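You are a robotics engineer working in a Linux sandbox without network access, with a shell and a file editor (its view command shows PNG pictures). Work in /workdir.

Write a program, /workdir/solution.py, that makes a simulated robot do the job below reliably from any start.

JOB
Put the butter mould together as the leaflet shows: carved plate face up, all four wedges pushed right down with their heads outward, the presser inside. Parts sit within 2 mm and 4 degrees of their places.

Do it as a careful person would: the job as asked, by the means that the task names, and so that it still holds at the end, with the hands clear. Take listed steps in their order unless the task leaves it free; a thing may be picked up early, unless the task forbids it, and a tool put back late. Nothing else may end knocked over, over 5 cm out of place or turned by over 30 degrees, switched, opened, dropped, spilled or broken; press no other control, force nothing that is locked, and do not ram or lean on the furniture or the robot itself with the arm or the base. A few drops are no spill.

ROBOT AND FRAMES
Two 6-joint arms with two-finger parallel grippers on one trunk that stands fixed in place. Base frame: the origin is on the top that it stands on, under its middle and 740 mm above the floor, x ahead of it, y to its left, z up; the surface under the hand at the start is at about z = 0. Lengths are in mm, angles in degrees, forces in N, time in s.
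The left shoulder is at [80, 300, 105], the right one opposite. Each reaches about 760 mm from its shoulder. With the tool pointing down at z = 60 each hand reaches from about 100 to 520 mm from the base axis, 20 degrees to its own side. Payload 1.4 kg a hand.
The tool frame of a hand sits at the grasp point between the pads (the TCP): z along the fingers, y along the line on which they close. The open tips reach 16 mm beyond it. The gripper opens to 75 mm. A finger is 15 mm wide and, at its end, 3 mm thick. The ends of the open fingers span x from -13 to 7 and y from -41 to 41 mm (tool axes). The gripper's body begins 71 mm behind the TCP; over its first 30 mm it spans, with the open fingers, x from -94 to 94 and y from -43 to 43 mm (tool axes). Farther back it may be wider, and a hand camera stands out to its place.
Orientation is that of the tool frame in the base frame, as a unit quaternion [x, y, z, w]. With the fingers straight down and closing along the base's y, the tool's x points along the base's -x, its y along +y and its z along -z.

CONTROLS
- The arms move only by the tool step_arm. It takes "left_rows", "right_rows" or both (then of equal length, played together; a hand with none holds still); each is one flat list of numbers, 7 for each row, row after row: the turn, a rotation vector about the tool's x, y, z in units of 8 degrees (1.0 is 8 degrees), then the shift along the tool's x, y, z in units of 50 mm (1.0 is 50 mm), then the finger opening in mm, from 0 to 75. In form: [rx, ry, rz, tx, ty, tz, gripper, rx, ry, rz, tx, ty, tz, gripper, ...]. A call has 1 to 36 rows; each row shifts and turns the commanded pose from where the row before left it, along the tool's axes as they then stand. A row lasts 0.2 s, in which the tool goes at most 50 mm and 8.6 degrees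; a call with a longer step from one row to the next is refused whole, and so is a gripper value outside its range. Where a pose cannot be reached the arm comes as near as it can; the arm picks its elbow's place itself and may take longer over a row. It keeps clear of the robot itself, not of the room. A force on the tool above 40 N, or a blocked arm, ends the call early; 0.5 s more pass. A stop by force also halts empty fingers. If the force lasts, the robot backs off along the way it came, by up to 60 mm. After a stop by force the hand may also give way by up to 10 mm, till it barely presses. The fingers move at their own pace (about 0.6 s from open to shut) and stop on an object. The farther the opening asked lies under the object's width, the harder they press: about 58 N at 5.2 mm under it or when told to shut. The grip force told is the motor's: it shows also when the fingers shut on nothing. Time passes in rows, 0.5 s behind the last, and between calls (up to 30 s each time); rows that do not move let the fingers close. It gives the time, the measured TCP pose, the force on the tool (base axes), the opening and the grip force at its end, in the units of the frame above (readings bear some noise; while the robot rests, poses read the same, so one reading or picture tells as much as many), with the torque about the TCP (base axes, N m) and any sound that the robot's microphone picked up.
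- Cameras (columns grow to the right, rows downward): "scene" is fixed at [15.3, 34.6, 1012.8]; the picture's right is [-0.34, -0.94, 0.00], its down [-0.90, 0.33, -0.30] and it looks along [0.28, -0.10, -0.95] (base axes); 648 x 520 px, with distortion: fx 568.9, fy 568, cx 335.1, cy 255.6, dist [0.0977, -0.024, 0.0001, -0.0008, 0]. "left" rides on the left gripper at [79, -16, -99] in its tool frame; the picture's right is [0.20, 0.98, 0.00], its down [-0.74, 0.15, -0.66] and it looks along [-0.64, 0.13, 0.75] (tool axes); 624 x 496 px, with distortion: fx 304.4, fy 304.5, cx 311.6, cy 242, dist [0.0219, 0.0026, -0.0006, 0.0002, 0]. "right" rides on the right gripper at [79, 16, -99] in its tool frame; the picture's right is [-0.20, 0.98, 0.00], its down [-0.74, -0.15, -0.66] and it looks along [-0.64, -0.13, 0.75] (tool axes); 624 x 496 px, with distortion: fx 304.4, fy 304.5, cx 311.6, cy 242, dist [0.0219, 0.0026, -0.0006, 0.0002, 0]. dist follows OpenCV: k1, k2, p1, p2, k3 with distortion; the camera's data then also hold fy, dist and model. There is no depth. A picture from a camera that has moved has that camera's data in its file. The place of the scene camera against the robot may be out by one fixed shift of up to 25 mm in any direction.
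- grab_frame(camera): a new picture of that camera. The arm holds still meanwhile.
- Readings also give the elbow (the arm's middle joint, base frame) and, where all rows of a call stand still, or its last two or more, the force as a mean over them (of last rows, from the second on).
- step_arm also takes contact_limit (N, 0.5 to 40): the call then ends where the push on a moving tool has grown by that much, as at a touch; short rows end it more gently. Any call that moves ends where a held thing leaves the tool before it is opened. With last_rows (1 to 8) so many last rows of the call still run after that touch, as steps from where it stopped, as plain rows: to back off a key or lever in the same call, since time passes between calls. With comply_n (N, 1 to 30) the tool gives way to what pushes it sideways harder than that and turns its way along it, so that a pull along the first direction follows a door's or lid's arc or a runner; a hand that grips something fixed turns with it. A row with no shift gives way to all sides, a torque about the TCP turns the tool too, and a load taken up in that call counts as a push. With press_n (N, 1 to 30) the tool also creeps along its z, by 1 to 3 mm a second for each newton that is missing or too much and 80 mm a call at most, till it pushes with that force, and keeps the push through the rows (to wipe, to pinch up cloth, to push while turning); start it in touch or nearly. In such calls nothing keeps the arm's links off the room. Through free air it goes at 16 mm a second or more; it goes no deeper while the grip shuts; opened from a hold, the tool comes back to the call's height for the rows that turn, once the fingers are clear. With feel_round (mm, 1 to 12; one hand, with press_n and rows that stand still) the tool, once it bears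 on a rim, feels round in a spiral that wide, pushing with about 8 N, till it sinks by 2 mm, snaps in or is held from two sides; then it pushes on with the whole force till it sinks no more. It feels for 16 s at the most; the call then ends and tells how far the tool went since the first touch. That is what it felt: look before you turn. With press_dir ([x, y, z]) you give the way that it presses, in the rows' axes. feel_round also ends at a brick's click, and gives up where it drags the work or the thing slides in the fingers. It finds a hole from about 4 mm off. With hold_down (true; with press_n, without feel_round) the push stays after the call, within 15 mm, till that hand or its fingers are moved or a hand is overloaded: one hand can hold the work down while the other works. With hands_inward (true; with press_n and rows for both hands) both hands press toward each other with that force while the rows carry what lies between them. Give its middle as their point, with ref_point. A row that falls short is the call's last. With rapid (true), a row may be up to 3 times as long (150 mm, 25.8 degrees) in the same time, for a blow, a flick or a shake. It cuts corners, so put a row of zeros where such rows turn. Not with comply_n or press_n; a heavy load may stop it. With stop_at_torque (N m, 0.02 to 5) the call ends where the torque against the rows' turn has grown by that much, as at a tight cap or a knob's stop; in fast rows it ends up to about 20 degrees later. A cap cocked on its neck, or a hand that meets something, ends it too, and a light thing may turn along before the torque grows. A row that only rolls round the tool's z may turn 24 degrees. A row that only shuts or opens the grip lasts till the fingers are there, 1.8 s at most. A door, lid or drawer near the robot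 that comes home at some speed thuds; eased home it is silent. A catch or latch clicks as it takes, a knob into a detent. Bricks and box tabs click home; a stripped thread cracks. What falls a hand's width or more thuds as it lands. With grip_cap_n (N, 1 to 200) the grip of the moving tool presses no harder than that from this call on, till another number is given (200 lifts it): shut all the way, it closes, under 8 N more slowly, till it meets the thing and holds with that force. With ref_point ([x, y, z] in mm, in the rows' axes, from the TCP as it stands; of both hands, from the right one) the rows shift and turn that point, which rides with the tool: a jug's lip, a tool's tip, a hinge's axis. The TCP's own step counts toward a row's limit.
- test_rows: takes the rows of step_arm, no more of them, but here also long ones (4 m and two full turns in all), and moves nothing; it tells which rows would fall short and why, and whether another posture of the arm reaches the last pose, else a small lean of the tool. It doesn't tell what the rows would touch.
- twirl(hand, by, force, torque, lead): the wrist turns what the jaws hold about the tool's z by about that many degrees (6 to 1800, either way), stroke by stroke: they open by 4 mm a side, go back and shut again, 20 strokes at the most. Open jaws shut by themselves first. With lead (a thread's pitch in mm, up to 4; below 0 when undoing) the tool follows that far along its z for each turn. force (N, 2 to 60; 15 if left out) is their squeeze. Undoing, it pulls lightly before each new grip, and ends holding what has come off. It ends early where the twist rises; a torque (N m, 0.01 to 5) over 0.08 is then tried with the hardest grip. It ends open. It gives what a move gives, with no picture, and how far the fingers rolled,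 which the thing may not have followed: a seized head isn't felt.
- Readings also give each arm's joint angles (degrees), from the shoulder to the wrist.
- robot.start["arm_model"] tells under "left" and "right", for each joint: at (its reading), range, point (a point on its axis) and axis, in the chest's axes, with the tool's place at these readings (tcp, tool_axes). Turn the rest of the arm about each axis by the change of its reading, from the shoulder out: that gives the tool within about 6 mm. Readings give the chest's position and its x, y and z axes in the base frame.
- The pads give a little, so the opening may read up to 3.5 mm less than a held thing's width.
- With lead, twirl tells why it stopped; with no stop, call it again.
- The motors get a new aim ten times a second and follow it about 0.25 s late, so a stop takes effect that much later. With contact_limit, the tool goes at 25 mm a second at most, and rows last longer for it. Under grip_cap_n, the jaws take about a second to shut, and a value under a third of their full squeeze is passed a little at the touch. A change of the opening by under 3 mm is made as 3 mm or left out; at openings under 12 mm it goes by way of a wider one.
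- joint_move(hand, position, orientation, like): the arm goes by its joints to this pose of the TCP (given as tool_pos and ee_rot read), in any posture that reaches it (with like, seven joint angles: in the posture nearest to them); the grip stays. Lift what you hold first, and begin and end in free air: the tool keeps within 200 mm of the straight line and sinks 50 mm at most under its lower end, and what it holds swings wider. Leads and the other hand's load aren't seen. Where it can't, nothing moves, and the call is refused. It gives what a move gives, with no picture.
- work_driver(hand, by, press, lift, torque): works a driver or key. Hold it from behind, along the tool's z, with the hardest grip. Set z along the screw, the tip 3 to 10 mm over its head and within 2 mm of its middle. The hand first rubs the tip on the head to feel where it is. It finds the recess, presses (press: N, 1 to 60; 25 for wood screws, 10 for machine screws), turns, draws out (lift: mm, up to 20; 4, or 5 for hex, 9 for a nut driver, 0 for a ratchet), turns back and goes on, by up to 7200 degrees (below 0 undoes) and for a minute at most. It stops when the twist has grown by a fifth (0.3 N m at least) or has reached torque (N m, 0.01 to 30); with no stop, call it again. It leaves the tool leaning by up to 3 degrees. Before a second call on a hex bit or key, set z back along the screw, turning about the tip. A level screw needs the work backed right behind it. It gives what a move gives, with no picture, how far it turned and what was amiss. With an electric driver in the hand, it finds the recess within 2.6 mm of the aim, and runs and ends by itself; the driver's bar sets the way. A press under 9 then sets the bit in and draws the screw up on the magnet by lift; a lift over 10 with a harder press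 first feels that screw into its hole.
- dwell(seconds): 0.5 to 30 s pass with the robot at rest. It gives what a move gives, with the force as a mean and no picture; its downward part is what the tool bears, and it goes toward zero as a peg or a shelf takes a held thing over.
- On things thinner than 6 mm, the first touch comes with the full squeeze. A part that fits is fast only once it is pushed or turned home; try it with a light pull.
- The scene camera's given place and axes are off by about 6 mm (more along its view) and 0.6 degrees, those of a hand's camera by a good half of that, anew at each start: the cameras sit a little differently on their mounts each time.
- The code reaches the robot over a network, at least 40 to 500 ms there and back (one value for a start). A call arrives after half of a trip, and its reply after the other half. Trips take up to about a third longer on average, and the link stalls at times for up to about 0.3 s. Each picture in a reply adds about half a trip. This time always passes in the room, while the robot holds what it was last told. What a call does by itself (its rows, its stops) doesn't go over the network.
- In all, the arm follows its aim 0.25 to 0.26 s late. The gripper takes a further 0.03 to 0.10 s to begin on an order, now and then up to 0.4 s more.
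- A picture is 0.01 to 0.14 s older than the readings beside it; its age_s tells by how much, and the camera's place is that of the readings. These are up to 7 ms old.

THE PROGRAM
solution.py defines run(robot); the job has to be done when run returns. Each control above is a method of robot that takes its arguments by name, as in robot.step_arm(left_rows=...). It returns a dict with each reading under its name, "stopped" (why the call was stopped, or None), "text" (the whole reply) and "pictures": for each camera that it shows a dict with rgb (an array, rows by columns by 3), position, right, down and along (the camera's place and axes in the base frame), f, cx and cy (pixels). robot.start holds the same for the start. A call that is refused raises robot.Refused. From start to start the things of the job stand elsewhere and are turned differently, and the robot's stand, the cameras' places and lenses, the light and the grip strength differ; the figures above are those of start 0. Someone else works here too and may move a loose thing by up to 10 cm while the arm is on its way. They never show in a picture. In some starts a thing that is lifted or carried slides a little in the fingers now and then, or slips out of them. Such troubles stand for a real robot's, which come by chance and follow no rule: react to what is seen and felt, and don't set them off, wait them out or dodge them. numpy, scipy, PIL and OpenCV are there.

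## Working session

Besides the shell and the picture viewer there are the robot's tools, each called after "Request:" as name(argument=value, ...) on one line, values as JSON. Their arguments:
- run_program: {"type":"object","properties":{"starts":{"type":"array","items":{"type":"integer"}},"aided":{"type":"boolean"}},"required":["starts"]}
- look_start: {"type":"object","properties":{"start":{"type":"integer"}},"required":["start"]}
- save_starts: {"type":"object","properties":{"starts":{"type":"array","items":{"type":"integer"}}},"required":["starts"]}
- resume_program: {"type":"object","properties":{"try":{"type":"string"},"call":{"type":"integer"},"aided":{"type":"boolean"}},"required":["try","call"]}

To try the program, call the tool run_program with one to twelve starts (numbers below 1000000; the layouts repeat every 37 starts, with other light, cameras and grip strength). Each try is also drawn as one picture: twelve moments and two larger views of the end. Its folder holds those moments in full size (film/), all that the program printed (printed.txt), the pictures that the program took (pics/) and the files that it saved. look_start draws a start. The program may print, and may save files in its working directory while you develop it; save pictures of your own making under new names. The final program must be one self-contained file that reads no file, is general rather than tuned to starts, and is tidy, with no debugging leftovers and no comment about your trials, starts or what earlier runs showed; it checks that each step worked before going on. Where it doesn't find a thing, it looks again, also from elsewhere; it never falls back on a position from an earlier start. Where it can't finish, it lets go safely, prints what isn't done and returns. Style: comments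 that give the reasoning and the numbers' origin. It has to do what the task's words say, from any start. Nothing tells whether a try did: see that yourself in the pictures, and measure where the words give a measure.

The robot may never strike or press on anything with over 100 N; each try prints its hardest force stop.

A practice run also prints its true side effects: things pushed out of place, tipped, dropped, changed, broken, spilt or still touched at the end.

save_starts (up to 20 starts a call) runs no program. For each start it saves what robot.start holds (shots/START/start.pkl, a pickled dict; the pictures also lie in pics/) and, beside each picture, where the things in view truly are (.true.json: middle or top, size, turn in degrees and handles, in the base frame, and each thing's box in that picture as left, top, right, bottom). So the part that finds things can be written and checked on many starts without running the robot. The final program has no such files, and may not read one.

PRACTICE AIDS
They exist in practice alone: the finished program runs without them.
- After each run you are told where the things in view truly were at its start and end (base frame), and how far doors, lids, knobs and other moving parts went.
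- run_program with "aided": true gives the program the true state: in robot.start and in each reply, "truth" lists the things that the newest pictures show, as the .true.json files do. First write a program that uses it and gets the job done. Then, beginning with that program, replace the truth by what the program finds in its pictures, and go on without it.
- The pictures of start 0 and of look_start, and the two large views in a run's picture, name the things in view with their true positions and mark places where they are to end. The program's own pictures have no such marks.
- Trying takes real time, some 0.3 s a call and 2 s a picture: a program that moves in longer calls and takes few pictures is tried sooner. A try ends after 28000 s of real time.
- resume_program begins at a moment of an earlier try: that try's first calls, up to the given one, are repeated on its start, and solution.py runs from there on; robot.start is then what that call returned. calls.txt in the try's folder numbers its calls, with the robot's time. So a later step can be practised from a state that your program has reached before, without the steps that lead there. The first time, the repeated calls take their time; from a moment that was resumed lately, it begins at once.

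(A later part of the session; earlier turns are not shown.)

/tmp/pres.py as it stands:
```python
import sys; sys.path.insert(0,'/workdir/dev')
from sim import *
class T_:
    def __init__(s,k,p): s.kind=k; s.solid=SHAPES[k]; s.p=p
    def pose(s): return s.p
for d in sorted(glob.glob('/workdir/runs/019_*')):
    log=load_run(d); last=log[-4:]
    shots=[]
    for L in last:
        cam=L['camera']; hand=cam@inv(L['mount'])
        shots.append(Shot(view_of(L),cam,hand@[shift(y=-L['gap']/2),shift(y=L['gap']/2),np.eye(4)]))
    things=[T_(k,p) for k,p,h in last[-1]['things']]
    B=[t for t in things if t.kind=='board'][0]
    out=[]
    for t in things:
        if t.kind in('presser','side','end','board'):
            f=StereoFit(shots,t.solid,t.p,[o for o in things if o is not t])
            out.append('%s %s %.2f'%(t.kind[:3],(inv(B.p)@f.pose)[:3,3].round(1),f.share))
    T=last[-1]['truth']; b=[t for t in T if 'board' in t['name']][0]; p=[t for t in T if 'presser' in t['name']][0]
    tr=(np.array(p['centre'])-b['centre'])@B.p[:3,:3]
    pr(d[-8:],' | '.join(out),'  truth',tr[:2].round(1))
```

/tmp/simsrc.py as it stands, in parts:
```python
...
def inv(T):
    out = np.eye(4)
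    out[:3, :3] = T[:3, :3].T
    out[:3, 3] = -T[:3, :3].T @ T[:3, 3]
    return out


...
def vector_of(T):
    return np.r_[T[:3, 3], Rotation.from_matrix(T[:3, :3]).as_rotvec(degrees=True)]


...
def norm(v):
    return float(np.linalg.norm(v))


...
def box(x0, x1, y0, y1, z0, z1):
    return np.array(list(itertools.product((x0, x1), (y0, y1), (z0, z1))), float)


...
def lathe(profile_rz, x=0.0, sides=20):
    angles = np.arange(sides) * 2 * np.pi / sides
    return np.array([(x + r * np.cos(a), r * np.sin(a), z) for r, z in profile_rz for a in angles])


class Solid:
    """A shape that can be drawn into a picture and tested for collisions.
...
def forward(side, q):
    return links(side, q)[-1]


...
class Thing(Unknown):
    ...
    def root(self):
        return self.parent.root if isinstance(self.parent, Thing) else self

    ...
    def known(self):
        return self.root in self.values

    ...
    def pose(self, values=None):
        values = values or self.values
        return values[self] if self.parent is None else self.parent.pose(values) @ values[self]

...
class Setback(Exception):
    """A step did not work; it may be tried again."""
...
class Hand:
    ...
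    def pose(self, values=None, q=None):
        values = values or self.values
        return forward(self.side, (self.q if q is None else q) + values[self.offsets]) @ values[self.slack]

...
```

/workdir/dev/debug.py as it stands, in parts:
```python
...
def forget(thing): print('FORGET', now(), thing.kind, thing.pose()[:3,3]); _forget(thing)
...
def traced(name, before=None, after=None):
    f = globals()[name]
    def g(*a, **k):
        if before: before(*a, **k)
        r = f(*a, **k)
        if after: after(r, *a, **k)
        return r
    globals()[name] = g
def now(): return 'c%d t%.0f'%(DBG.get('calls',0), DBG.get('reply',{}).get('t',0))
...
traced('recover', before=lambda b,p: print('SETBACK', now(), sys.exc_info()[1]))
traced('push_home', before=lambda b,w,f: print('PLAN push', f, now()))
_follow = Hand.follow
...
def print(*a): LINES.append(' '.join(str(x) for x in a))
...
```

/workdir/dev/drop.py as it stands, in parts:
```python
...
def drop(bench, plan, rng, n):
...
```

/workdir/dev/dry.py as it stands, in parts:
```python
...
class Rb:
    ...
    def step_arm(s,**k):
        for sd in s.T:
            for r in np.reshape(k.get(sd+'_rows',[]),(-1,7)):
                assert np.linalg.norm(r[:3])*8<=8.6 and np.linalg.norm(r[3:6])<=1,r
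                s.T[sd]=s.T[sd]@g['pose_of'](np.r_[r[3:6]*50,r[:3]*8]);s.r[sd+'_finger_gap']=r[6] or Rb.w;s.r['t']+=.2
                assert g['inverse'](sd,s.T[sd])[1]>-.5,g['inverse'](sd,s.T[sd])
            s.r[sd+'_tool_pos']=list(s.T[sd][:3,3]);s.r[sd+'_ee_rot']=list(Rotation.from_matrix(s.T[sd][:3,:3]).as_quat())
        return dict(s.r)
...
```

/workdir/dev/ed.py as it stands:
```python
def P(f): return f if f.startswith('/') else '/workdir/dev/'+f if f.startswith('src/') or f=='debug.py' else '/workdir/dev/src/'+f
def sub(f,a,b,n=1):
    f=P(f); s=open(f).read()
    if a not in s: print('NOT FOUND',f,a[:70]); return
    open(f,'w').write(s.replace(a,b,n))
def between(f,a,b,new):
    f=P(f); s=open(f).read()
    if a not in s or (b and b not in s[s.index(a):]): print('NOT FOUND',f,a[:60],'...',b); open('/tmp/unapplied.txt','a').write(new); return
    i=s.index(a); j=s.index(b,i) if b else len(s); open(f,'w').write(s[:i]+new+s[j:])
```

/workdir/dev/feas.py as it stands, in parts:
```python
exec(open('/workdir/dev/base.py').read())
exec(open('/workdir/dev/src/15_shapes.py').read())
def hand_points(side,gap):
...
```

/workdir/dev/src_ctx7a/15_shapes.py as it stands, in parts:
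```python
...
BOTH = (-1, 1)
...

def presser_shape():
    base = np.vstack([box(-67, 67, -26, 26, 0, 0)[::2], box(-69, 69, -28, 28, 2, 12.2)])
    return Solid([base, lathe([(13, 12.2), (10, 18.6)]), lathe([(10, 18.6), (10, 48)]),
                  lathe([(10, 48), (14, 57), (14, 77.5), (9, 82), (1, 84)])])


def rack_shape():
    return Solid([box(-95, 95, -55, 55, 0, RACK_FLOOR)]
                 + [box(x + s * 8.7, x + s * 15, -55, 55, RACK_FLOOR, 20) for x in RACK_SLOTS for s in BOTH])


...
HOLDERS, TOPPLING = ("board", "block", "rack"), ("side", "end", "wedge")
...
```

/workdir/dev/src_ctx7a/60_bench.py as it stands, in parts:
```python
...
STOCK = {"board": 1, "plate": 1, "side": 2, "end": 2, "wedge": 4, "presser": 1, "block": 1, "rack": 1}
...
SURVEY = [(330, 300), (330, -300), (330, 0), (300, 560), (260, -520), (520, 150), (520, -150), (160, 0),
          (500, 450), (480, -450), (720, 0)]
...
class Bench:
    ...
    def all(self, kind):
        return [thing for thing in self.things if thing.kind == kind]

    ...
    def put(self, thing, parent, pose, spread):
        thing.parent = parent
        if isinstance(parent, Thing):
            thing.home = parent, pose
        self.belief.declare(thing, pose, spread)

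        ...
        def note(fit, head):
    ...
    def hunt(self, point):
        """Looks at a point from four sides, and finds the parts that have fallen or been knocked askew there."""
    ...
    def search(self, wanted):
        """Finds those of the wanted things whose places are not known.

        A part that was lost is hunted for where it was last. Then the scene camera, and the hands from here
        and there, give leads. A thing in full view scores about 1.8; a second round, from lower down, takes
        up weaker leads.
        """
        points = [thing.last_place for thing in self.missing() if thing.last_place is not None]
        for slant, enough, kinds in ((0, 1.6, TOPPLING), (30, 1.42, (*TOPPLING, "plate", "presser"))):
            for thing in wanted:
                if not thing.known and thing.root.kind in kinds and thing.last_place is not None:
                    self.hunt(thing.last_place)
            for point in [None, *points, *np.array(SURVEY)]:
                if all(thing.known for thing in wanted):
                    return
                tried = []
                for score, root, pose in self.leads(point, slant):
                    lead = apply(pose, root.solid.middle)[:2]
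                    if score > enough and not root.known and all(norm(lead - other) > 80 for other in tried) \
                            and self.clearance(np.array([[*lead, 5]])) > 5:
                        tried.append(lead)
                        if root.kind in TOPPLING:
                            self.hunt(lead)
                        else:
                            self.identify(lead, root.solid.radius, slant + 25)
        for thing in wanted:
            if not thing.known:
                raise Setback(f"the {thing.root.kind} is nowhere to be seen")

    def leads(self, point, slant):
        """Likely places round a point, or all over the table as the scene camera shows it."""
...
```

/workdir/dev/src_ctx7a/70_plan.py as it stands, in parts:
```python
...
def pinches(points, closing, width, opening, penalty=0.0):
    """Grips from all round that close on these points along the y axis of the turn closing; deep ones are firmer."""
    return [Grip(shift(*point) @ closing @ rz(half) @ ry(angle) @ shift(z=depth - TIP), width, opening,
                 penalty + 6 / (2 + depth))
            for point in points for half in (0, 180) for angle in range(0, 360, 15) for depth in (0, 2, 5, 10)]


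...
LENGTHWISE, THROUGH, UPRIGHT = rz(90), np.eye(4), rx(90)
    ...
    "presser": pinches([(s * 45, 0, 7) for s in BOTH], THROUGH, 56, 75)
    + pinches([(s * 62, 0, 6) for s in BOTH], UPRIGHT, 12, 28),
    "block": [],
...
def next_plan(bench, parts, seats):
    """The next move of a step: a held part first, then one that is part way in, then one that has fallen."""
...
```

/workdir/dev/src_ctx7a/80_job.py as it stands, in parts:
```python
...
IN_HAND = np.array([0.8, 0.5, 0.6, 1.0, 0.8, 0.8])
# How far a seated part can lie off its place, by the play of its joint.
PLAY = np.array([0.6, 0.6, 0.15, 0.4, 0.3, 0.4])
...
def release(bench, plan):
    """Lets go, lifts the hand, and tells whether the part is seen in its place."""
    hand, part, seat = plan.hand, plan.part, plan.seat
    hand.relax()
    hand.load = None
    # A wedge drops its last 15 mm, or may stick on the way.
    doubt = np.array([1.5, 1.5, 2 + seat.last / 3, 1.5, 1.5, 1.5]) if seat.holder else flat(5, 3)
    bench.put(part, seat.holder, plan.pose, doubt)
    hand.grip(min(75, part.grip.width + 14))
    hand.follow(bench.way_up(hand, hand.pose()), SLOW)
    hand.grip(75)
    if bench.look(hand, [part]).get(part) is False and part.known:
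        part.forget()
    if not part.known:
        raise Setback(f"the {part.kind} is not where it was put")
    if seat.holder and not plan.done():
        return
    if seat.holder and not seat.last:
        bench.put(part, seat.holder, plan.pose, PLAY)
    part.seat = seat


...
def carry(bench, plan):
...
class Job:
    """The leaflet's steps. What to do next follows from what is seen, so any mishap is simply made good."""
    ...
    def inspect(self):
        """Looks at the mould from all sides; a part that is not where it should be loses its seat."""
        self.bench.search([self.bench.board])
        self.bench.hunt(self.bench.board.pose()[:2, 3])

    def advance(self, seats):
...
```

```bash
cd /workdir && python3 - <<'E'
import sys; sys.path.insert(0,'dev')
from ed import *
between('15_shapes.py','def presser_shape','def rack_shape','''def presser_shape():
    base = np.vstack([box(-67, 67, -26, 26, 0, 0)[::2], box(-69, 69, -28, 28, 2, 14)])
    return Solid([base, lathe([(13, 14), (10, 20.5)]), lathe([(10, 20.5), (10, 48.5)]),
                  lathe([(10, 48.5), (14, 59), (14, 80.5), (9, 83.5), (1, 84)])])


''')
sub('70_plan.py','pinches([(s * 62, 0, 6) for s in BOTH], UPRIGHT, 12, 28)','pinches([(s * 62, 0, 7) for s in BOTH], UPRIGHT, 14, 30)')
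sub('80_job.py','''        bench.put(part, seat.holder, plan.pose, PLAY)
''','''        bench.put(part, seat.holder, plan.pose, PLAY * (2 if part.kind == "presser" else 1))
''')
sub('80_job.py','''# How far a seated part can lie off its place, by the play of its joint.''','''# How far a seated part can lie off its place, by the play of its joint; the presser has twice as much.''')
sub('80_job.py','''        self.bench.search([self.bench.board])
        self.bench.hunt(self.bench.board.pose()[:2, 3])
''','''        bench, presser = self.bench, self.bench.all("presser")[0]
        for _ in range(3):
            bench.search([bench.board])
            bench.hunt(bench.board.pose()[:2, 3])
            # In a corner the presser is 2.4 mm off the middle; 2 are allowed, and four pictures err by 0.5.
            if not presser.seat or norm(bench.values[presser][:2, 3]) < 1.5:
                break
            self.plan = next_plan(bench, [presser], [presser.seat])
            carry(bench, self.plan)
''')
sub('60_bench.py','''        for slant, enough, kinds in ((0, 1.6, TOPPLING), (30, 1.42, (*TOPPLING, "plate", "presser"))):
            for thing in wanted:
                if not thing.known and thing.root.kind in kinds and thing.last_place is not None:
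                    self.hunt(thing.last_place)
            for point in [None, *points, *np.array(SURVEY)]:
                if all(thing.known for thing in wanted):
                    return
''','''        for sought, slant, enough, kinds in ((self.things, 0, 1.6, TOPPLING),
                                             (wanted, 30, 1.42, (*TOPPLING, "plate", "presser"))):
            for thing in sought:
                if not thing.known and thing.root.kind in kinds and thing.last_place is not None:
                    self.hunt(thing.last_place)
            for point in [None, *points, *np.array(SURVEY)]:
                if all(thing.known for thing in sought):
                    return
''')
sub('60_bench.py','''        """Finds those of the wanted things whose places are not known.

        A part that was lost is hunted for where it was last. Then the scene camera, and the hands from here
        and there, give leads. A thing in full view scores about 1.8; a second round, from lower down, takes
        up weaker leads.
''','''        """Finds the things whose places are not known; it is a setback if a wanted one stays lost.

        A part that was lost is hunted for where it was last. Then the scene camera, and the hands from here
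        and there, give leads. A thing in full view scores about 1.8; a second round, from lower down, takes
        up weaker leads for the wanted things.
''')
sub('debug.py',"traced('push_home'","""_inspect = Job.inspect
def inspect(self):
    _inspect(self); p = self.bench.all('presser')[0]
    if p.seat: print('INSPECTED', now(), self.bench.values[p][:3,3])
Job.inspect = inspect
traced('push_home'""")
open('dev/drop.py','w').write('''
# ===== drop experiment: the fingers open by 5 mm in the middle of a carry, then the job goes on =====
_play = Hand.play
DROP = dict(done=False, seen=0)
def play(self, aims):
    truth = self.robot.start['truth']
    if 'kind' not in DROP:
        rng = np.random.default_rng(int(abs(sum(t['centre'][0]*7+t['centre'][1] for t in truth)) + self.robot.start['left_tool_pos'][0]*10))
        DROP.update(kind=rng.choice(KINDS), row=int(rng.choice([1,2,3,3,4,4,5,6,8])))
        DROP['nth'] = rng.integers(STOCK[DROP['kind']]) + 1
    names = [sys._getframe(k).f_code.co_name for k in range(1, 6)]
    if not DROP['done'] and self.load and self.load.kind == DROP['kind'] and 'cross' in names and 'park' not in names and len(aims) > 12:
        if DROP.get('last') is not self.load: DROP['seen'] += 1; DROP['last'] = self.load
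        if DROP['seen'] == DROP['nth']:
            DROP['done'] = True; row = DROP['row']; rows = []
            for k, aim in enumerate(aims[:row+3]):
                step = vector_of(inv(forward(self.side, self.aim)) @ forward(self.side, aim))
                rows += [*step[3:] / 8, *step[:3] / 50, 0 if k < row else min(self.load_gap + 7, 75)]; self.aim = aim
            self.note(self.robot.step_arm(**{self.side + "_rows": [float(x) for x in rows]}))
            print('DROP', now(), self.load.kind, row, (self.pose(q=aims[row]) @ self.values[self.load])[:3,3])
            self.note(self.robot.step_arm(**{self.side + "_rows": [0.]*7}))
            self.opening = 0.0
            part, self.load = self.load, None; part.forget()
            part.last_place += (self.pose(q=aims[row]) - self.pose())[:2, 3]
            raise Setback(f"the {part.kind} has slipped out of the fingers")
    _play(self, aims)
Hand.play = play
KINDS = ['side', 'end', 'wedge']
''')
E
python3 dev/build.py debug drop && python3 dev/dry.py 3 | tail -3
```

```text
DROP c154 t254 wedge 6 [339.15  72.34 135.6 ] / FORGET c155 t254 wedge [349.38  98.49 136.26] / SETBACK c155 t254 the wedge has slipped out of the fingers / CRASH KeyError(<Thing object at 0x7ff4a4d6fbd0>) / END c157 t254 real 9
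t 254.1999999999941
```

Request:
run_program(starts=[27,28,29,30,31,32,33,34], aided=true)

```text
start 27: the program ran to its end; ended at 1013 s after 472 calls; force stops 0; side effects: none; picture: runs/021_start27/film.png
truly, at the start (base frame, mm): mould board middle [269.0, -55.0, 12.0], turned -156.0 degrees; carved plate middle [380.0, -288.0, 6.0], turned -159.0 degrees; mould side middle [316.0, 261.0, 43.0], turned -93.0 degrees; arched mould end middle [420.0, 256.0, 46.0], turned -3.0 degrees; wedge middle [512.0, -224.0, 43.0], turned -92.0 degrees; wedge middle [511.0, -262.0, 43.0], turned -92.0 degrees; mould side middle [368.0, 259.0, 43.0], turned -93.0 degrees; arched mould end middle [472.0, 253.0, 46.0], turned -3.0 degrees; wedge middle [510.0, -300.0, 43.0], turned -92.0 degrees; wedge middle [509.0, -338.0, 43.0], turned -92.0 degrees; butter presser middle [380.0, -471.0, 42.0], turned 138.0 degrees; drying rack middle [394.0, 257.0, 10.0], turned -3.0 degrees; wedge block middle [511.0, -277.0, 15.0], turned -92.0 degrees; butter mould leaflet middle [676.0, -13.0, 133.0], turned -86.0 degrees
truly, at the end (base frame, mm): mould board middle [269.0, -55.0, 12.0], turned -156.0 degrees; mould side middle [254.0, -22.0, 46.0], turned -156.0 degrees; arched mould end middle [340.0, -23.0, 54.0], turned 24.0 degrees; wedge middle [197.0, -128.0, 57.0], turned -156.0 degrees; wedge middle [167.0, -60.0, 57.0], turned -156.0 degrees; mould side middle [284.0, -89.0, 46.0], turned 24.0 degrees; arched mould end middle [197.0, -87.0, 54.0], turned -156.0 degrees; wedge middle [340.0, 17.0, 57.0], turned 24.0 degrees; wedge middle [370.0, -50.0, 57.0], turned 24.0 degrees; butter presser middle [268.0, -55.0, 69.0], turned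 -155.0 degrees; drying rack middle [394.0, 257.0, 10.0], turned -3.0 degrees; wedge block middle [508.0, -277.0, 15.0], turned -91.0 degrees
 / FORGET c83 t181 side [363.81 245.12 131.86] / SETBACK c83 t181 the side has slipped out of the fingers / LAID c93 t209 side rack [364. 268.  43.] tilt 0 / FORGET c368 t765 presser [ 393.72 -463.08    0.  ] / SETBACK c368 t765 the presser is not where it was / INSPECTED c471 t1006 [-0.4   0.67 27.07] / END c472 t1012 real 1052

start 28: the program ran to its end; ended at 799 s after 428 calls; force stops 0; side effects: none; picture: runs/021_start28/film.png
truly, at the start (base frame, mm): mould board middle [379.0, 124.0, 12.0], turned -164.0 degrees; carved plate middle [187.0, -74.0, 6.0], turned 157.0 degrees; mould side middle [243.0, 347.0, 43.0], turned -85.0 degrees; arched mould end middle [346.0, 357.0, 46.0], turned 5.0 degrees; wedge middle [480.0, -38.0, 43.0], turned -116.0 degrees; wedge middle [464.0, -72.0, 43.0], turned -116.0 degrees; mould side middle [294.0, 352.0, 43.0], turned -85.0 degrees; arched mould end middle [398.0, 361.0, 46.0], turned 5.0 degrees; wedge middle [447.0, -106.0, 43.0], turned -116.0 degrees; wedge middle [430.0, -140.0, 43.0], turned -116.0 degrees; butter presser middle [325.0, -316.0, 42.0], turned -65.0 degrees; drying rack middle [320.0, 354.0, 10.0], turned 5.0 degrees; wedge block middle [457.0, -86.0, 15.0], turned -116.0 degrees; butter mould leaflet middle [667.0, 165.0, 133.0], turned -90.0 degrees
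truly, at the end (base frame, mm): mould board middle [379.0, 124.0, 12.0], turned -164.0 degrees; mould side middle [390.0, 89.0, 46.0], turned -163.0 degrees; arched mould end middle [305.0, 101.0, 54.0], turned -164.0 degrees; wedge middle [460.0, 185.0, 57.0], turned 17.0 degrees; wedge middle [481.0, 116.0, 57.0], turned 17.0 degrees; mould side middle [369.0, 159.0, 46.0], turned -164.0 degrees; arched mould end middle [454.0, 146.0, 54.0], turned -163.0 degrees; wedge middle [278.0, 132.0, 57.0], turned -164.0 degrees; wedge middle [299.0, 62.0, 57.0], turned -164.0 degrees; butter presser middle [381.0, 123.0, 69.0], turned 17.0 degrees; drying rack middle [320.0, 354.0, 10.0], turned 5.0 degrees
DROP c60 t136 side 4 [304.33 344.26 121.03] / FORGET c61 t137 side [324.25 317.71 123.88] / SETBACK c61 t137 the side has slipped out of the fingers / LAID c71 t166 side rack [294. 353.  43.] tilt 0 / rub side 4 z 4.0 / INSPECTED c427 t793 [ 1.13 -0.58 27.18] / END c428 t799 real 971

start 29: the program ran to its end; ended at 719 s after 391 calls; force stops 0; side effects: none; picture: runs/021_start29/film.png
truly, at the start (base frame, mm): mould board middle [267.0, -24.0, 12.0], turned 30.0 degrees; carved plate middle [339.0, -234.0, 6.0], turned -101.0 degrees; mould side middle [350.0, 365.0, 43.0], turned -121.0 degrees; arched mould end middle [439.0, 311.0, 46.0], turned -31.0 degrees; wedge middle [487.0, -150.0, 43.0], turned -99.0 degrees; wedge middle [481.0, -187.0, 43.0], turned -99.0 degrees; mould side middle [394.0, 338.0, 43.0], turned -121.0 degrees; arched mould end middle [483.0, 284.0, 46.0], turned -31.0 degrees; wedge middle [475.0, -225.0, 43.0], turned -99.0 degrees; wedge middle [469.0, -262.0, 43.0], turned -99.0 degrees; butter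 presser middle [433.0, -429.0, 42.0], turned 142.0 degrees; drying rack middle [417.0, 325.0, 10.0], turned -31.0 degrees; wedge block middle [479.0, -203.0, 15.0], turned -99.0 degrees; butter mould leaflet middle [655.0, 3.0, 133.0], turned -94.0 degrees
truly, at the end (base frame, mm): mould board middle [267.0, -24.0, 12.0], turned 30.0 degrees; mould side middle [284.0, -55.0, 46.0], turned 30.0 degrees; arched mould end middle [198.0, -62.0, 54.0], turned -150.0 degrees; wedge middle [331.0, 55.0, 57.0], turned 30.0 degrees; wedge middle [202.0, -103.0, 57.0], turned -150.0 degrees; mould side middle [248.0, 8.0, 46.0], turned -150.0 degrees; arched mould end middle [334.0, 15.0, 54.0], turned 30.0 degrees; wedge middle [166.0, -39.0, 57.0], turned -150.0 degrees; wedge middle [367.0, -8.0, 57.0], turned 30.0 degrees; butter presser middle [265.0, -24.0, 69.0], turned -150.0 degrees; drying rack middle [416.0, 325.0, 10.0], turned -31.0 degrees; wedge block middle [477.0, -204.0, 15.0], turned -99.0 degrees
72.18] / SETBACK c137 t251 the end has slipped out of the fingers / LAID c147 t273 end rack [447. 316.  27.] tilt 90 / PICK c147 t273 end left width 56.8 [ -0.   -10.63  32.85 -80 / HANDOVER c157 t301 end to right width 14 [  5.    -0.    66. / rub wedge 4 z 37.6 / INSPECTED c390 t712 [-1.22  0.66 27.  ] / END c391 t719 real 831

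start 30: the program ran to its end; ended at 897 s after 478 calls; force stops 0; side effects: none; picture: runs/021_start30/film.png
truly, at the start (base frame, mm): mould board middle [468.0, 22.0, 12.0], turned -89.0 degrees; carved plate middle [210.0, -89.0, 6.0], turned 42.0 degrees; mould side middle [354.0, 314.0, 43.0], turned -104.0 degrees; arched mould end middle [455.0, 288.0, 46.0], turned -14.0 degrees; wedge middle [414.0, -197.0, 43.0], turned -75.0 degrees; wedge middle [424.0, -234.0, 43.0], turned -75.0 degrees; mould side middle [405.0, 301.0, 43.0], turned -104.0 degrees; arched mould end middle [506.0, 275.0, 46.0], turned -14.0 degrees; wedge middle [433.0, -271.0, 43.0], turned -75.0 degrees; wedge middle [443.0, -307.0, 43.0], turned -75.0 degrees; butter presser middle [227.0, -395.0, 42.0], turned 141.0 degrees; drying rack middle [430.0, 295.0, 10.0], turned -14.0 degrees; wedge block middle [428.0, -249.0, 15.0], turned -75.0 degrees; butter mould leaflet middle [690.0, -1.0, 133.0], turned -92.0 degrees
truly, at the end (base frame, mm): mould board middle [468.0, 22.0, 12.0], turned -89.0 degrees; mould side middle [432.0, 21.0, 46.0], turned 91.0 degrees; arched mould end middle [467.0, 99.0, 54.0], turned -89.0 degrees; wedge middle [507.0, -73.0, 57.0], turned -88.0 degrees; wedge middle [433.0, -74.0, 57.0], turned -89.0 degrees; mould side middle [505.0, 22.0, 46.0], turned 91.0 degrees; arched mould end middle [470.0, -57.0, 54.0], turned -89.0 degrees; wedge middle [504.0, 117.0, 57.0], turned 91.0 degrees; wedge middle [430.0, 116.0, 57.0], turned 91.0 degrees; butter presser middle [470.0, 20.0, 69.0], turned -89.0 degrees; wedge block middle [431.0, -247.0, 15.0], turned -76.0 degrees; drying rack middle [430.0, 295.0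, 10.0], turned -14.0 degrees
end [513.75 259.24 142.89] / SETBACK c128 t270 the end has slipped out of the fingers / LAID c140 t301 end rack [534. 257.  28.] tilt 90 / PICK c140 t301 end left width 56.8 [  0.    10.63  27.15  58 / HANDOVER c150 t330 end to right width 14 [ -5.   0.  66.   0 / INSPECTED c477 t891 [ 1.29  0.7  27.13] / END c478 t897 real 1009

start 31: the program ran to its end; ended at 895 s after 467 calls; force stops 0; side effects: none; picture: runs/021_start31/film.png
truly, at the start (base frame, mm): mould board middle [347.0, 64.0, 12.0], turned -99.0 degrees; carved plate middle [270.0, -171.0, 6.0], turned -148.0 degrees; mould side middle [199.0, 361.0, 43.0], turned -111.0 degrees; arched mould end middle [296.0, 324.0, 46.0], turned -21.0 degrees; wedge middle [471.0, -90.0, 43.0], turned -87.0 degrees; wedge middle [473.0, -128.0, 43.0], turned -87.0 degrees; mould side middle [247.0, 343.0, 43.0], turned -111.0 degrees; arched mould end middle [344.0, 305.0, 46.0], turned -21.0 degrees; wedge middle [475.0, -166.0, 43.0], turned -87.0 degrees; wedge middle [477.0, -204.0, 43.0], turned -87.0 degrees; butter presser middle [372.0, -374.0, 42.0], turned -178.0 degrees; drying rack middle [272.0, 333.0, 10.0], turned -21.0 degrees; wedge block middle [474.0, -144.0, 15.0], turned -87.0 degrees; butter mould leaflet middle [652.0, -73.0, 133.0], turned -84.0 degrees
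truly, at the end (base frame, mm): mould board middle [347.0, 64.0, 12.0], turned -99.0 degrees; mould side middle [311.0, 70.0, 46.0], turned 81.0 degrees; arched mould end middle [360.0, 141.0, 54.0], turned -99.0 degrees; wedge middle [326.0, 164.0, 57.0], turned 81.0 degrees; wedge middle [399.0, 152.0, 57.0], turned 81.0 degrees; mould side middle [383.0, 58.0, 46.0], turned -99.0 degrees; arched mould end middle [334.0, -13.0, 54.0], turned -100.0 degrees; wedge middle [368.0, -36.0, 57.0], turned -100.0 degrees; wedge middle [295.0, -23.0, 57.0], turned -99.0 degrees; butter presser middle [348.0, 65.0, 69.0], turned -100.0 degrees; drying rack middle [271.0, 333.0, 10.0], turned -21.0 degrees; wedge block middle [476.0, -145.0, 15.0], turned -86.0 degrees
7.3 ] / SETBACK c102 t226 the side has slipped out of the fingers / LAID c113 t254 side None [150. 260.  20.] tilt 90 / PICK c122 t294 side left width 24 [-83.85 -10.63  35.2  -89. / HANDOVER c133 t314 side to right width 15 [  15.     -0.     / rub side 4 z 4.1 / INSPECTED c466 t889 [-1.14  0.25 27.08] / END c467 t895 real 1037

start 32: the program ran to its end; ended at 1048 s after 441 calls; force stops 0; side effects: none; picture: runs/021_start32/film.png
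truly, at the start (base frame, mm): mould board middle [351.0, -1.0, 12.0], turned 0.0 degrees; carved plate middle [285.0, -233.0, 6.0], turned -71.0 degrees; mould side middle [182.0, 235.0, 43.0], turned -106.0 degrees; arched mould end middle [282.0, 206.0, 46.0], turned -16.0 degrees; wedge middle [418.0, -143.0, 43.0], turned -95.0 degrees; wedge middle [414.0, -181.0, 43.0], turned -95.0 degrees; mould side middle [232.0, 221.0, 43.0], turned -106.0 degrees; arched mould end middle [332.0, 192.0, 46.0], turned -16.0 degrees; wedge middle [410.0, -219.0, 43.0], turned -95.0 degrees; wedge middle [407.0, -257.0, 43.0], turned -95.0 degrees; butter presser middle [480.0, -485.0, 42.0], turned -42.0 degrees; wedge block middle [413.0, -197.0, 15.0], turned -95.0 degrees; drying rack middle [257.0, 213.0, 10.0], turned -16.0 degrees; butter mould leaflet middle [635.0, -72.0, 133.0], turned -82.0 degrees
truly, at the end (base frame, mm): mould board middle [351.0, -1.0, 12.0], turned 0.0 degrees; carved plate middle [351.0, -1.0, 22.0], turned -179.0 degrees; mould side middle [351.0, 36.0, 46.0], turned 0.0 degrees; arched mould end middle [429.0, 0.0, 54.0], turned 1.0 degrees; wedge middle [446.0, 37.0, 57.0], turned 1.0 degrees; wedge middle [256.0, 35.0, 57.0], turned -180.0 degrees; mould side middle [351.0, -37.0, 46.0], turned 1.0 degrees; arched mould end middle [273.0, -1.0, 54.0], turned 0.0 degrees; wedge middle [256.0, -38.0, 57.0], turned -180.0 degrees; wedge middle [446.0, -36.0, 57.0], turned 1.0 degrees; butter presser middle [351.0, -1.0, 69.0], turned 1.0 degrees; drying rack middle [257.0, 213.0, 10.0], turned -16.0 degrees; wedge block middle [412.0, -197.0, 15.0], turned -95.0 degrees
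[262.13 187.25 136.67] / SETBACK c124 t356 the side has slipped out of the fingers / LAID c134 t387 side rack [201. 222.  29.] tilt 90 / PICK c134 t387 side left width 70 [  37.15   10.63   35.     / HANDOVER c144 t422 side to right width 15 [-15.   0.  60.    / INSPECTED c440 t1042 [-0.23  0.49 27.06] / END c441 t1048 real 1052

start 33: the program ran to its end; ended at 801 s after 422 calls; force stops 0; side effects: none; picture: runs/021_start33/film.png
truly, at the start (base frame, mm): mould board middle [290.0, -20.0, 12.0], turned -31.0 degrees; carved plate middle [187.0, -263.0, 6.0], turned -124.0 degrees; mould side middle [295.0, 248.0, 43.0], turned -111.0 degrees; arched mould end middle [392.0, 212.0, 46.0], turned -21.0 degrees; wedge middle [375.0, -256.0, 43.0], turned -79.0 degrees; wedge middle [382.0, -293.0, 43.0], turned -79.0 degrees; mould side middle [343.0, 230.0, 43.0], turned -111.0 degrees; arched mould end middle [441.0, 194.0, 46.0], turned -21.0 degrees; wedge middle [389.0, -331.0, 43.0], turned -79.0 degrees; wedge middle [396.0, -368.0, 43.0], turned -79.0 degrees; butter presser middle [279.0, -527.0, 42.0], turned -31.0 degrees; wedge block middle [385.0, -309.0, 15.0], turned -79.0 degrees; drying rack middle [368.0, 221.0, 10.0], turned -21.0 degrees; butter mould leaflet middle [581.0, -134.0, 133.0], turned -84.0 degrees
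truly, at the end (base frame, mm): mould board middle [290.0, -20.0, 12.0], turned -31.0 degrees; mould side middle [309.0, 11.0, 46.0], turned 149.0 degrees; arched mould end middle [357.0, -60.0, 54.0], turned -31.0 degrees; wedge middle [189.0, -3.0, 57.0], turned 149.0 degrees; wedge middle [352.0, -101.0, 57.0], turned -31.0 degrees; mould side middle [271.0, -52.0, 46.0], turned 149.0 degrees; arched mould end middle [223.0, 20.0, 54.0], turned 149.0 degrees; wedge middle [227.0, 60.0, 57.0], turned 149.0 degrees; wedge middle [390.0, -38.0, 57.0], turned -31.0 degrees; butter presser middle [291.0, -20.0, 69.0], turned 149.0 degrees; wedge block middle [386.0, -308.0, 15.0], turned -80.0 degrees; drying rack middle [368.0, 221.0, 10.0], turned -20.0 degrees
 SETBACK c248 t467 the wedge has slipped out of the fingers / LAID c258 t495 wedge block [ 406. -308.   33.] tilt 90 / PICK c258 t495 wedge right width 10.4 [  5.2   16.    26.    / HANDOVER c268 t521 wedge to left width 7 [  10.      0.      / rub wedge 4 z 38.1 / INSPECTED c421 t796 [-0.82 -0.68 27.2 ] / END c422 t801 real 937

start 34: the program ran to its end; ended at 484 s after 175 calls; force stops 0; side effects: mould side0 is still touched; picture: runs/021_start34/film.png
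truly, at the start (base frame, mm): mould board middle [260.0, -23.0, 12.0], turned -3.0 degrees; carved plate middle [248.0, -265.0, 6.0], turned -100.0 degrees; mould side middle [265.0, 261.0, 43.0], turned -70.0 degrees; arched mould end middle [362.0, 297.0, 46.0], turned 20.0 degrees; wedge middle [431.0, -202.0, 43.0], turned -124.0 degrees; wedge middle [410.0, -234.0, 43.0], turned -124.0 degrees; mould side middle [313.0, 279.0, 43.0], turned -70.0 degrees; arched mould end middle [411.0, 315.0, 46.0], turned 20.0 degrees; wedge middle [389.0, -266.0, 43.0], turned -124.0 degrees; wedge middle [368.0, -297.0, 43.0], turned -124.0 degrees; butter presser middle [456.0, -387.0, 42.0], turned 16.0 degrees; wedge block middle [401.0, -247.0, 15.0], turned -124.0 degrees; drying rack middle [338.0, 288.0, 10.0], turned 20.0 degrees; butter mould leaflet middle [586.0, 31.0, 133.0], turned -92.0 degrees
truly, at the end (base frame, mm): mould board middle [260.0, -23.0, 12.0], turned -3.0 degrees; mould side middle [109.0, 389.0, 216.0], turned 30.0 degrees; arched mould end middle [362.0, 297.0, 46.0], turned 20.0 degrees; wedge middle [431.0, -202.0, 43.0], turned -124.0 degrees; mould side middle [263.0, 13.0, 46.0], turned -3.0 degrees; arched mould end middle [411.0, 315.0, 46.0], turned 20.0 degrees; wedge middle [389.0, -266.0, 43.0], turned -124.0 degrees; wedge middle [368.0, -297.0, 43.0], turned -124.0 degrees; butter presser middle [456.0, -387.0, 42.0], turned 16.0 degrees; drying rack middle [338.0, 288.0, 10.0], turned 20.0 degrees; wedge block middle [401.0, -247.0, 15.0], turned -124.0 degrees
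 the side / SETBACK c145 t401 no hand can move the side / SETBACK c162 t454 no hand can move the side / SETBACK c165 t460 the side can't be put down / SETBACK c168 t467 the side can't be put down / SETBACK c171 t473 the side can't be put down / Not done, because no hand can move the side. Not in place: s / END c175 t484 real 595
```

```bash
cd /workdir && sed -i "s#runs/019_\*'#runs/'+sys.argv[1]#" /tmp/pres.py && python3 /tmp/pres.py "021_start[23][0-37-9]" | sed 's/| sid.*| pre/| pre/'; grep -h -A4 "feel_for" runs/021_start{28,29,30}/debug.txt | cut -c1-150 | grep -v look; grep -B12 CRASH /tmp/dry/debug.txt | head -30
```

```text
_start27 boa [-0.   0.2 -0.5] 0.87 | pre [-0.3  0.9 26.7] 0.88   truth [-0.9  0.4]
_start28 boa [-0.1 -0.   0.8] 0.58 | pre [ 1.1 -0.7 27.5] 0.82   truth [ 1.6 -1.5]
_start29 boa [-0.1 -0.   0.4] 0.81 | pre [-1.4  0.7 26.7] 0.85   truth [-1.7  1. ]
_start30 boa [-0.6  0.7 -1.4] 0.82 | pre [ 1.5  0.7 27.2] 0.88   truth [2. 2.]
_start31 boa [-0.   0.4 -0.1] 0.86 | pre [-1.1  0.3 27. ] 0.81   truth [-1.2  0.8]
_start32 boa [-0.  -0.3  0.3] 0.82 | pre [ 0.   0.6 27.7] 0.81   truth [0. 0.]
_start33 boa [ 0.2  0.1 -0.4] 0.89 | pre [-0.6 -0.6 27.3] 0.89   truth [-0.8 -0.5]
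    feel_for_middle [-1.59 -0.7   4.86  1.04 -0.75 -0.25]
    feel_for_middle [ 2.22  1.58  4.77 -0.3   0.4   0.07]
  down c392 t722 [ 1.45  1.15  1.89  0.44 -0.35 -0.07] [-1.5 -0.9  0.8]
    done [ 0.28 -0.09  0.87  0.2  -0.02 -0.16]
PLAN c397 t726 block right lean 10  width 44 from [311.29 -80.78   0.  ] to table [457.15 -84.09   0.  ] cost 1.6
--
    feel_for_middle [-2.82 -1.01  9.35  0.57 -0.5  -0.02]
    feel_for_middle [ 0.22  3.06  8.97 -0.15  0.89 -0.01]
  down c373 t666 [-2.4   1.02  0.77  0.07  0.15  0.13] [ 0.3  0.6 -0.3]
    done [-1.21  0.8  -0.28 -0.14 -0.59  0.24]
--
    feel_for_middle [-2.73 -3.14  1.65  0.43 -0.33  0.04]
    feel_for_middle [ 3.9   0.84  2.42 -0.45  0.22  0.19]
  down c441 t815 [ 0.35 -0.27  0.78  0.47  0.18  0.18] [0.9 1.2 1.4]
    done [ 1.11  1.55 -0.18  0.6   0.39  0.31]
PLAN c446 t819 block right lean 0  width 44 from [ 271.55 -120.53    0.  ] to table [ 425.51 -264.08    0.  ] cost 0.8
    miss, seat = self.miss(), self.seat
                 ~~~~~~~~~^^
  File "/workdir/solution.py", line 2413, in miss
    m = _miss(self); who = sys._getframe(1).f_code.co_name
  File "/workdir/solution.py", line 1642, in miss
    pose = inv(self.seat.frame()) @ self.part.pose()
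                                    ~~~~~~~~~~~~~~^^
  File "/workdir/solution.py", line 829, in pose
    return values[self] if self.parent is None else self.parent.pose(values) @ values[self]
           ~~~~~~^^^^^^
KeyError: <Thing object at 0x7ff4a4d6fbd0>

CRASH KeyError(<Thing object at 0x7ff4a4d6fbd0>)
```

```bash
cd /workdir && grep -n -A60 "^DROP" runs/021_start34/debug.txt | cut -c1-230
```

```text
88:DROP c87 t227 side 4 [268.74 237.39 126.3 ]
89-FORGET c88 t229 side [286.89 174.99 134.74]
90-SETBACK c88 t229 the side has slipped out of the fingers
91-  look 36 l call 92 (0.2s) boa 87/0.80 sid 90/0.89 end 139/0.93 end 48/0.88 rac 665/0.68
92-  look 37 l call 94 (0.1s) end 157/0.94 end 61/0.82 rac 626/0.73
93-  look 38 l call 96 (0.3s) boa 169/0.79 sid 1/0.00 end 157/0.93 end 153/0.76 rac 745/0.70
94-  look 39 l call 98 (0.4s) boa 171/0.85 pla 1/1.00 sid 92/0.66 end 143/0.95 end 93/0.96 rac 592/0.73 blo 17/0.88 pre 4/0.75
95-LAID c98 t256 side None [225. 233.  20.] tilt 68
96-  HUNT c98 t256 [272.4  239.14] 4 (10s) end 599/0.93 sid 892/0.29 sid 1053/0.84 sid 1052/0.84 sid 1053/0.84 sid 1059/0.84 sid 1052/0.85 sid 1039/0.52 sid 1061/0.83 sid 1062/0.82 sid 1055/0.85 sid 1039/0.26 sid 1061/0.84
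97-PICK c98 t256 side left width 24 [ 81.    -6.    35.2    0.   127.28 127.28] lean 22 from [194.4  221.37   7.09] cost 8.8
98-  look 40 l call 100 (0.4s) boa 193/0.81 pla 5/0.80 sid 179/0.69 sid 101/0.90 end 108/0.86 end 54/0.94 rac 216/0.86
99-  look 41 l call 102 (0.3s) boa 83/0.77 sid 109/0.94 end 73/0.75 end 6/0.33 rac 205/0.75
100-  look 42 l call 104 (0.3s) sid 108/0.91 end 40/0.70 rac 182/0.81
101-  grasped gap 23.8 err [ 0.29  0.    0.92  0.   -0.15  0.  ]
102-  look 43 l call 108 (0.3s) boa 16/1.00 end 47/0.70 rac 167/0.76 | sid 74/0.97
103-  lifted c108 t288 err [-0.1   0.21  0.98  0.29 -0.15  0.2 ]
104-SETBACK c108 t288 no hand can move the side
105-SETBACK c111 t295 no hand can move the side
106-  look 44 r call 117 (0.4s) boa 323/0.97 pla 196/0.83 sid 202/0.87 end 129/0.88 end 54/0.83 rac 473/0.92 wed 82/0.85 wed 5/0.80 blo 80/0.94
107-  look 45 r call 120 (0.2s) boa 331/0.98 pla 115/0.83 sid 280/0.89 blo 6/1.00
108-  look 46 r call 124 (0.3s) boa 293/0.91 pla 202/0.83 sid 246/0.85 end 113/0.96 end 121/0.95 rac 282/0.92 | REJ 
109-  look 47 r call 128 (0.2s) boa 377/0.88 pla 95/0.98 sid 265/0.88
110-  HUNT c128 t347 [248.51 -23.47] 4 (0s) pla 604/0.88 sid 979/0.88
111-SETBACK c128 t347 no hand can move the side
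112-  look 48 r call 134 (0.4s) boa 336/0.97 pla 194/0.85 sid 219/0.93 end 15/0.93 rac 360/0.97 wed 5/1.00 blo 54/0.98 | REJ 
113-  look 49 r call 137 (0.3s) boa 312/0.99 pla 110/0.85 sid 270/0.90 blo 8/0.88
114-  look 50 r call 141 (0.4s) boa 302/0.88 pla 205/0.84 sid 252/0.85 end 115/0.94 end 123/0.94 rac 289/0.94 | REJ 
115-  look 51 r call 145 (0.3s) boa 376/0.83 pla 96/0.99 sid 270/0.87
116-  HUNT c145 t401 [248.41 -22.84] 4 (0s) pla 612/0.88 sid 1004/0.89
117-SETBACK c145 t401 no hand can move the side
118-  look 52 r call 151 (0.5s) boa 339/0.97 pla 197/0.88 sid 224/0.92 end 17/0.82 rac 356/0.96 wed 5/1.00 blo 55/1.00 | REJ 
119-  look 53 r call 154 (0.3s) boa 328/0.97 pla 112/0.85 sid 275/0.90 blo 9/0.67
120-  look 54 r call 158 (0.4s) boa 287/0.91 pla 204/0.81 sid 245/0.84 end 117/0.92 end 116/0.95 rac 289/0.94 | REJ 
121-  look 55 r call 162 (0.3s) boa 374/0.86 pla 96/0.97 sid 272/0.88
122-  HUNT c162 t454 [248.5  -22.61] 4 (0s) pla 610/0.89 sid 1010/0.89
123-SETBACK c162 t454 no hand can move the side
124-SETBACK c165 t460 the side can't be put down
125-SETBACK c168 t467 the side can't be put down
126-SETBACK c171 t473 the side can't be put down
127-Not done, because no hand can move the side. Not in place: side, end, wedge, presser
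128-END c175 t484 real 595
```

```bash
cd /workdir && grep -n -A14 "Traceback" /tmp/dry/debug.txt | head -20; cat dev/dry.py | head -50; cat dev/pickplan.py
```

```text
96:  Traceback (most recent call last):
97-  File "/workdir/solution.py", line 2422, in run
98-    try: _run(Spy(robot))
99-         ~~~~^^^^^^^^^^^^
100-  File "/workdir/solution.py", line 2270, in run
101-    trouble = job.work()
102-  File "/workdir/solution.py", line 2246, in work
103-    self.advance(self.undone()[0])
104-    ~~~~~~~~~~~~^^^^^^^^^^^^^^^^^^
105-  File "/workdir/solution.py", line 2216, in advance
106-    and any(Plan(0, None, part, None, seat, pose).done() for pose in seat.poses):
107-        ~~~^^^^^^^^^^^^^^^^^^^^^^^^^^^^^^^^^^^^^^^^^^^^^^^^^^^^^^^^^^^^^^^^^^^^^
108-  File "/workdir/solution.py", line 2216, in <genexpr>
109-    and any(Plan(0, None, part, None, seat, pose).done() for pose in seat.poses):
110-            ~~~~~~~~~~~~~~~~~~~~~~~~~~~~~~~~~~~~~~~~~~^^
"""Runs solution.py on an ideal robot without pictures: catches typos and reach errors."""
import sys,pickle,os,numpy as np
from scipy.spatial.transform import Rotation
os.makedirs('/tmp/dry',exist_ok=True)
g={};exec(compile(open('/workdir/solution.py').read(),'/workdir/solution.py','exec'),g)
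S=int(sys.argv[1]);start=pickle.load(open(f'/workdir/shots/{S}/start.pkl','rb'));start['truth']=pickle.load(open('/workdir/dev/layouts.pkl','rb'))[S%37]
os.chdir('/tmp/dry')
class Rb:
    class Refused(Exception): pass
    def __init__(s):
        s.start=start;s.r={k:v for k,v in start.items() if k not in('pictures','truth')};s.r['stopped']=None;s.T={};s.n=0
        for sd in('left','right'):
            T=g['shift'](*start[sd+'_tool_pos']);T[:3,:3]=Rotation.from_quat(start[sd+'_ee_rot']).as_matrix();s.T[sd]=T
        s.M={sd:g['inv'](s.T[sd])@g['View'](start['pictures'][sd]).given for sd in s.T}
    def step_arm(s,**k):
        for sd in s.T:
            for r in np.reshape(k.get(sd+'_rows',[]),(-1,7)):
                assert np.linalg.norm(r[:3])*8<=8.6 and np.linalg.norm(r[3:6])<=1,r
                s.T[sd]=s.T[sd]@g['pose_of'](np.r_[r[3:6]*50,r[:3]*8]);s.r[sd+'_finger_gap']=r[6] or Rb.w;s.r['t']+=.2
                assert g['inverse'](sd,s.T[sd])[1]>-.5,g['inverse'](sd,s.T[sd])
            s.r[sd+'_tool_pos']=list(s.T[sd][:3,3]);s.r[sd+'_ee_rot']=list(Rotation.from_matrix(s.T[sd][:3,:3]).as_quat())
        return dict(s.r)
    def dwell(s,seconds): return dict(s.r)
    def grab_frame(s,camera):
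        p=dict(start['pictures'][camera]);C=s.T[camera]@s.M[camera];p.update(rgb=p['rgb']*0,position=C[:3,3],right=C[:3,0],down=C[:3,1],along=C[:3,2])
        return {'pictures':{camera:p},'stopped':None}

def hunt(self,p): pass
g["Bench"].hunt=hunt
def search(self,wanted):
    if not self.board.known: g['truth_survey'](self,start['truth'])
g['Bench'].search=search
def look(self,hand,doubtful=(),view=None,patient=False): return {}
g['Bench'].look=look
_grasp=g['grasp']
def grasp(b,p):
    Rb.w=p.grip.width; _grasp(b,p)
g['grasp']=grasp
Rb.w=0
r=Rb();g['run'](r);print('t',r.r['t'])
import sys; sys.path.insert(0,'/workdir/dev')
from hunt_lib import *
def chain(b,part,seats):
    parts=b.all(part.kind); out=[]
    for k in range(5):
        t0=time.time()
        try: p=next_plan(b,[q for q in parts if q.seat not in seats],[s for s in seats if all(q.seat is not s for q in parts)])
        except Setback as e: out.append('FAIL %s %.0fs'%(e,time.time()-t0)); break
        lean=lambda T: np.degrees(np.arccos(-T[2,2])); dt=' %.0fs'%(time.time()-t0)
        if isinstance(p,Handover): out.append('HO>%s w%d c%.0f leans %d/%d'%(p.hand.side[0],p.grip.width,p.cost,lean(p.pose@p.part.grip.pose),lean(p.pose@p.grip.pose))+dt)
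        elif not p.seat: out.append('PICK %s w%d lean%d c%.0f'%(p.hand.side[0],p.grip.width,lean(p.part.pose()@p.grip.pose),p.cost)+dt)
        else:
            out.append('%s %s w%d lean%d c%.0f'%('SEAT' if p.seat.holder else 'TABLE '+p.part.kind,p.hand.side[0],p.grip.width,lean(p.pose@p.grip.pose),p.cost)+dt)
            b.put(p.part,p.seat.holder,p.pose,0); p.part.seat=p.seat
            if p.seat.holder: break
            continue
        b.put(p.part,p.hand,inv(p.grip.pose),0); p.part.grip=p.grip
    return ' | '.join(out)
def staged(b,kind):
    steps=mould_seats(b.board)
    for seats in steps:
        if seats[0].kind==kind: return seats
        for p,s in zip(b.all(seats[0].kind),seats): b.put(p,b.board,s.poses[0],0); p.seat=s
if __name__=='__main__':
  if sys.argv[1]=='drops':
    for S,n in eval(sys.argv[2]):
        D,b,r=load_drop(S,n); shots=[]; part=b.things[D['index']]; part.last_place=D['site']
        for t in b.things:
            if t.parent: t.home=(t.parent,b.values[t])
        for side,gap,pic,truth in D['pics']:
            h=b.hands[side=='right']; h.gap=gap; r.next=pic; v=h.picture(); b.look(h,view=v,patient=True); shots.append(Shot(v,h.camera(),h.gripper()))
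        b.sort_out(shots,D['site']); seats=staged(b,part.kind)
        for q in b.all(part.kind):
            if q.parent is b.board:
                q.seat=min(seats,key=lambda s:norm((s.poses[0]-b.values[q])[:3,3]))
        pr(S,n,part.kind,[l for l in LINES if 'LAID' in l],'\n    ',chain(b,part,seats),flush=True); LINES.clear()
  else:
    rng=np.random.default_rng(int(sys.argv[2]))
    for k in range(int(sys.argv[3])):
        S=rng.choice([s for s in range(37) if s!=1]); kind=sys.argv[1] if sys.argv[1]!='any' else rng.choice(['side','end','wedge','wedge']); b=bench_for(S); seats=staged(b,kind); part=b.all(kind)[rng.integers(2)]; p0=part.pose()[:2,3]
        while True:
            T=shift(*(p0+rng.normal(0,60,2)))@rz(rng.uniform(0,360))@RESTS[kind][rng.integers(1,len(RESTS[kind]))]; P=apply(T,part.solid.points)
            if b.clearance(P,[part])>2 and P[:,0].max()<540: break
        b.put(part,None,T,0); pr(S,kind,apply(T,part.solid.middle)[:2].round(),chain(b,part,seats),flush=True)
```

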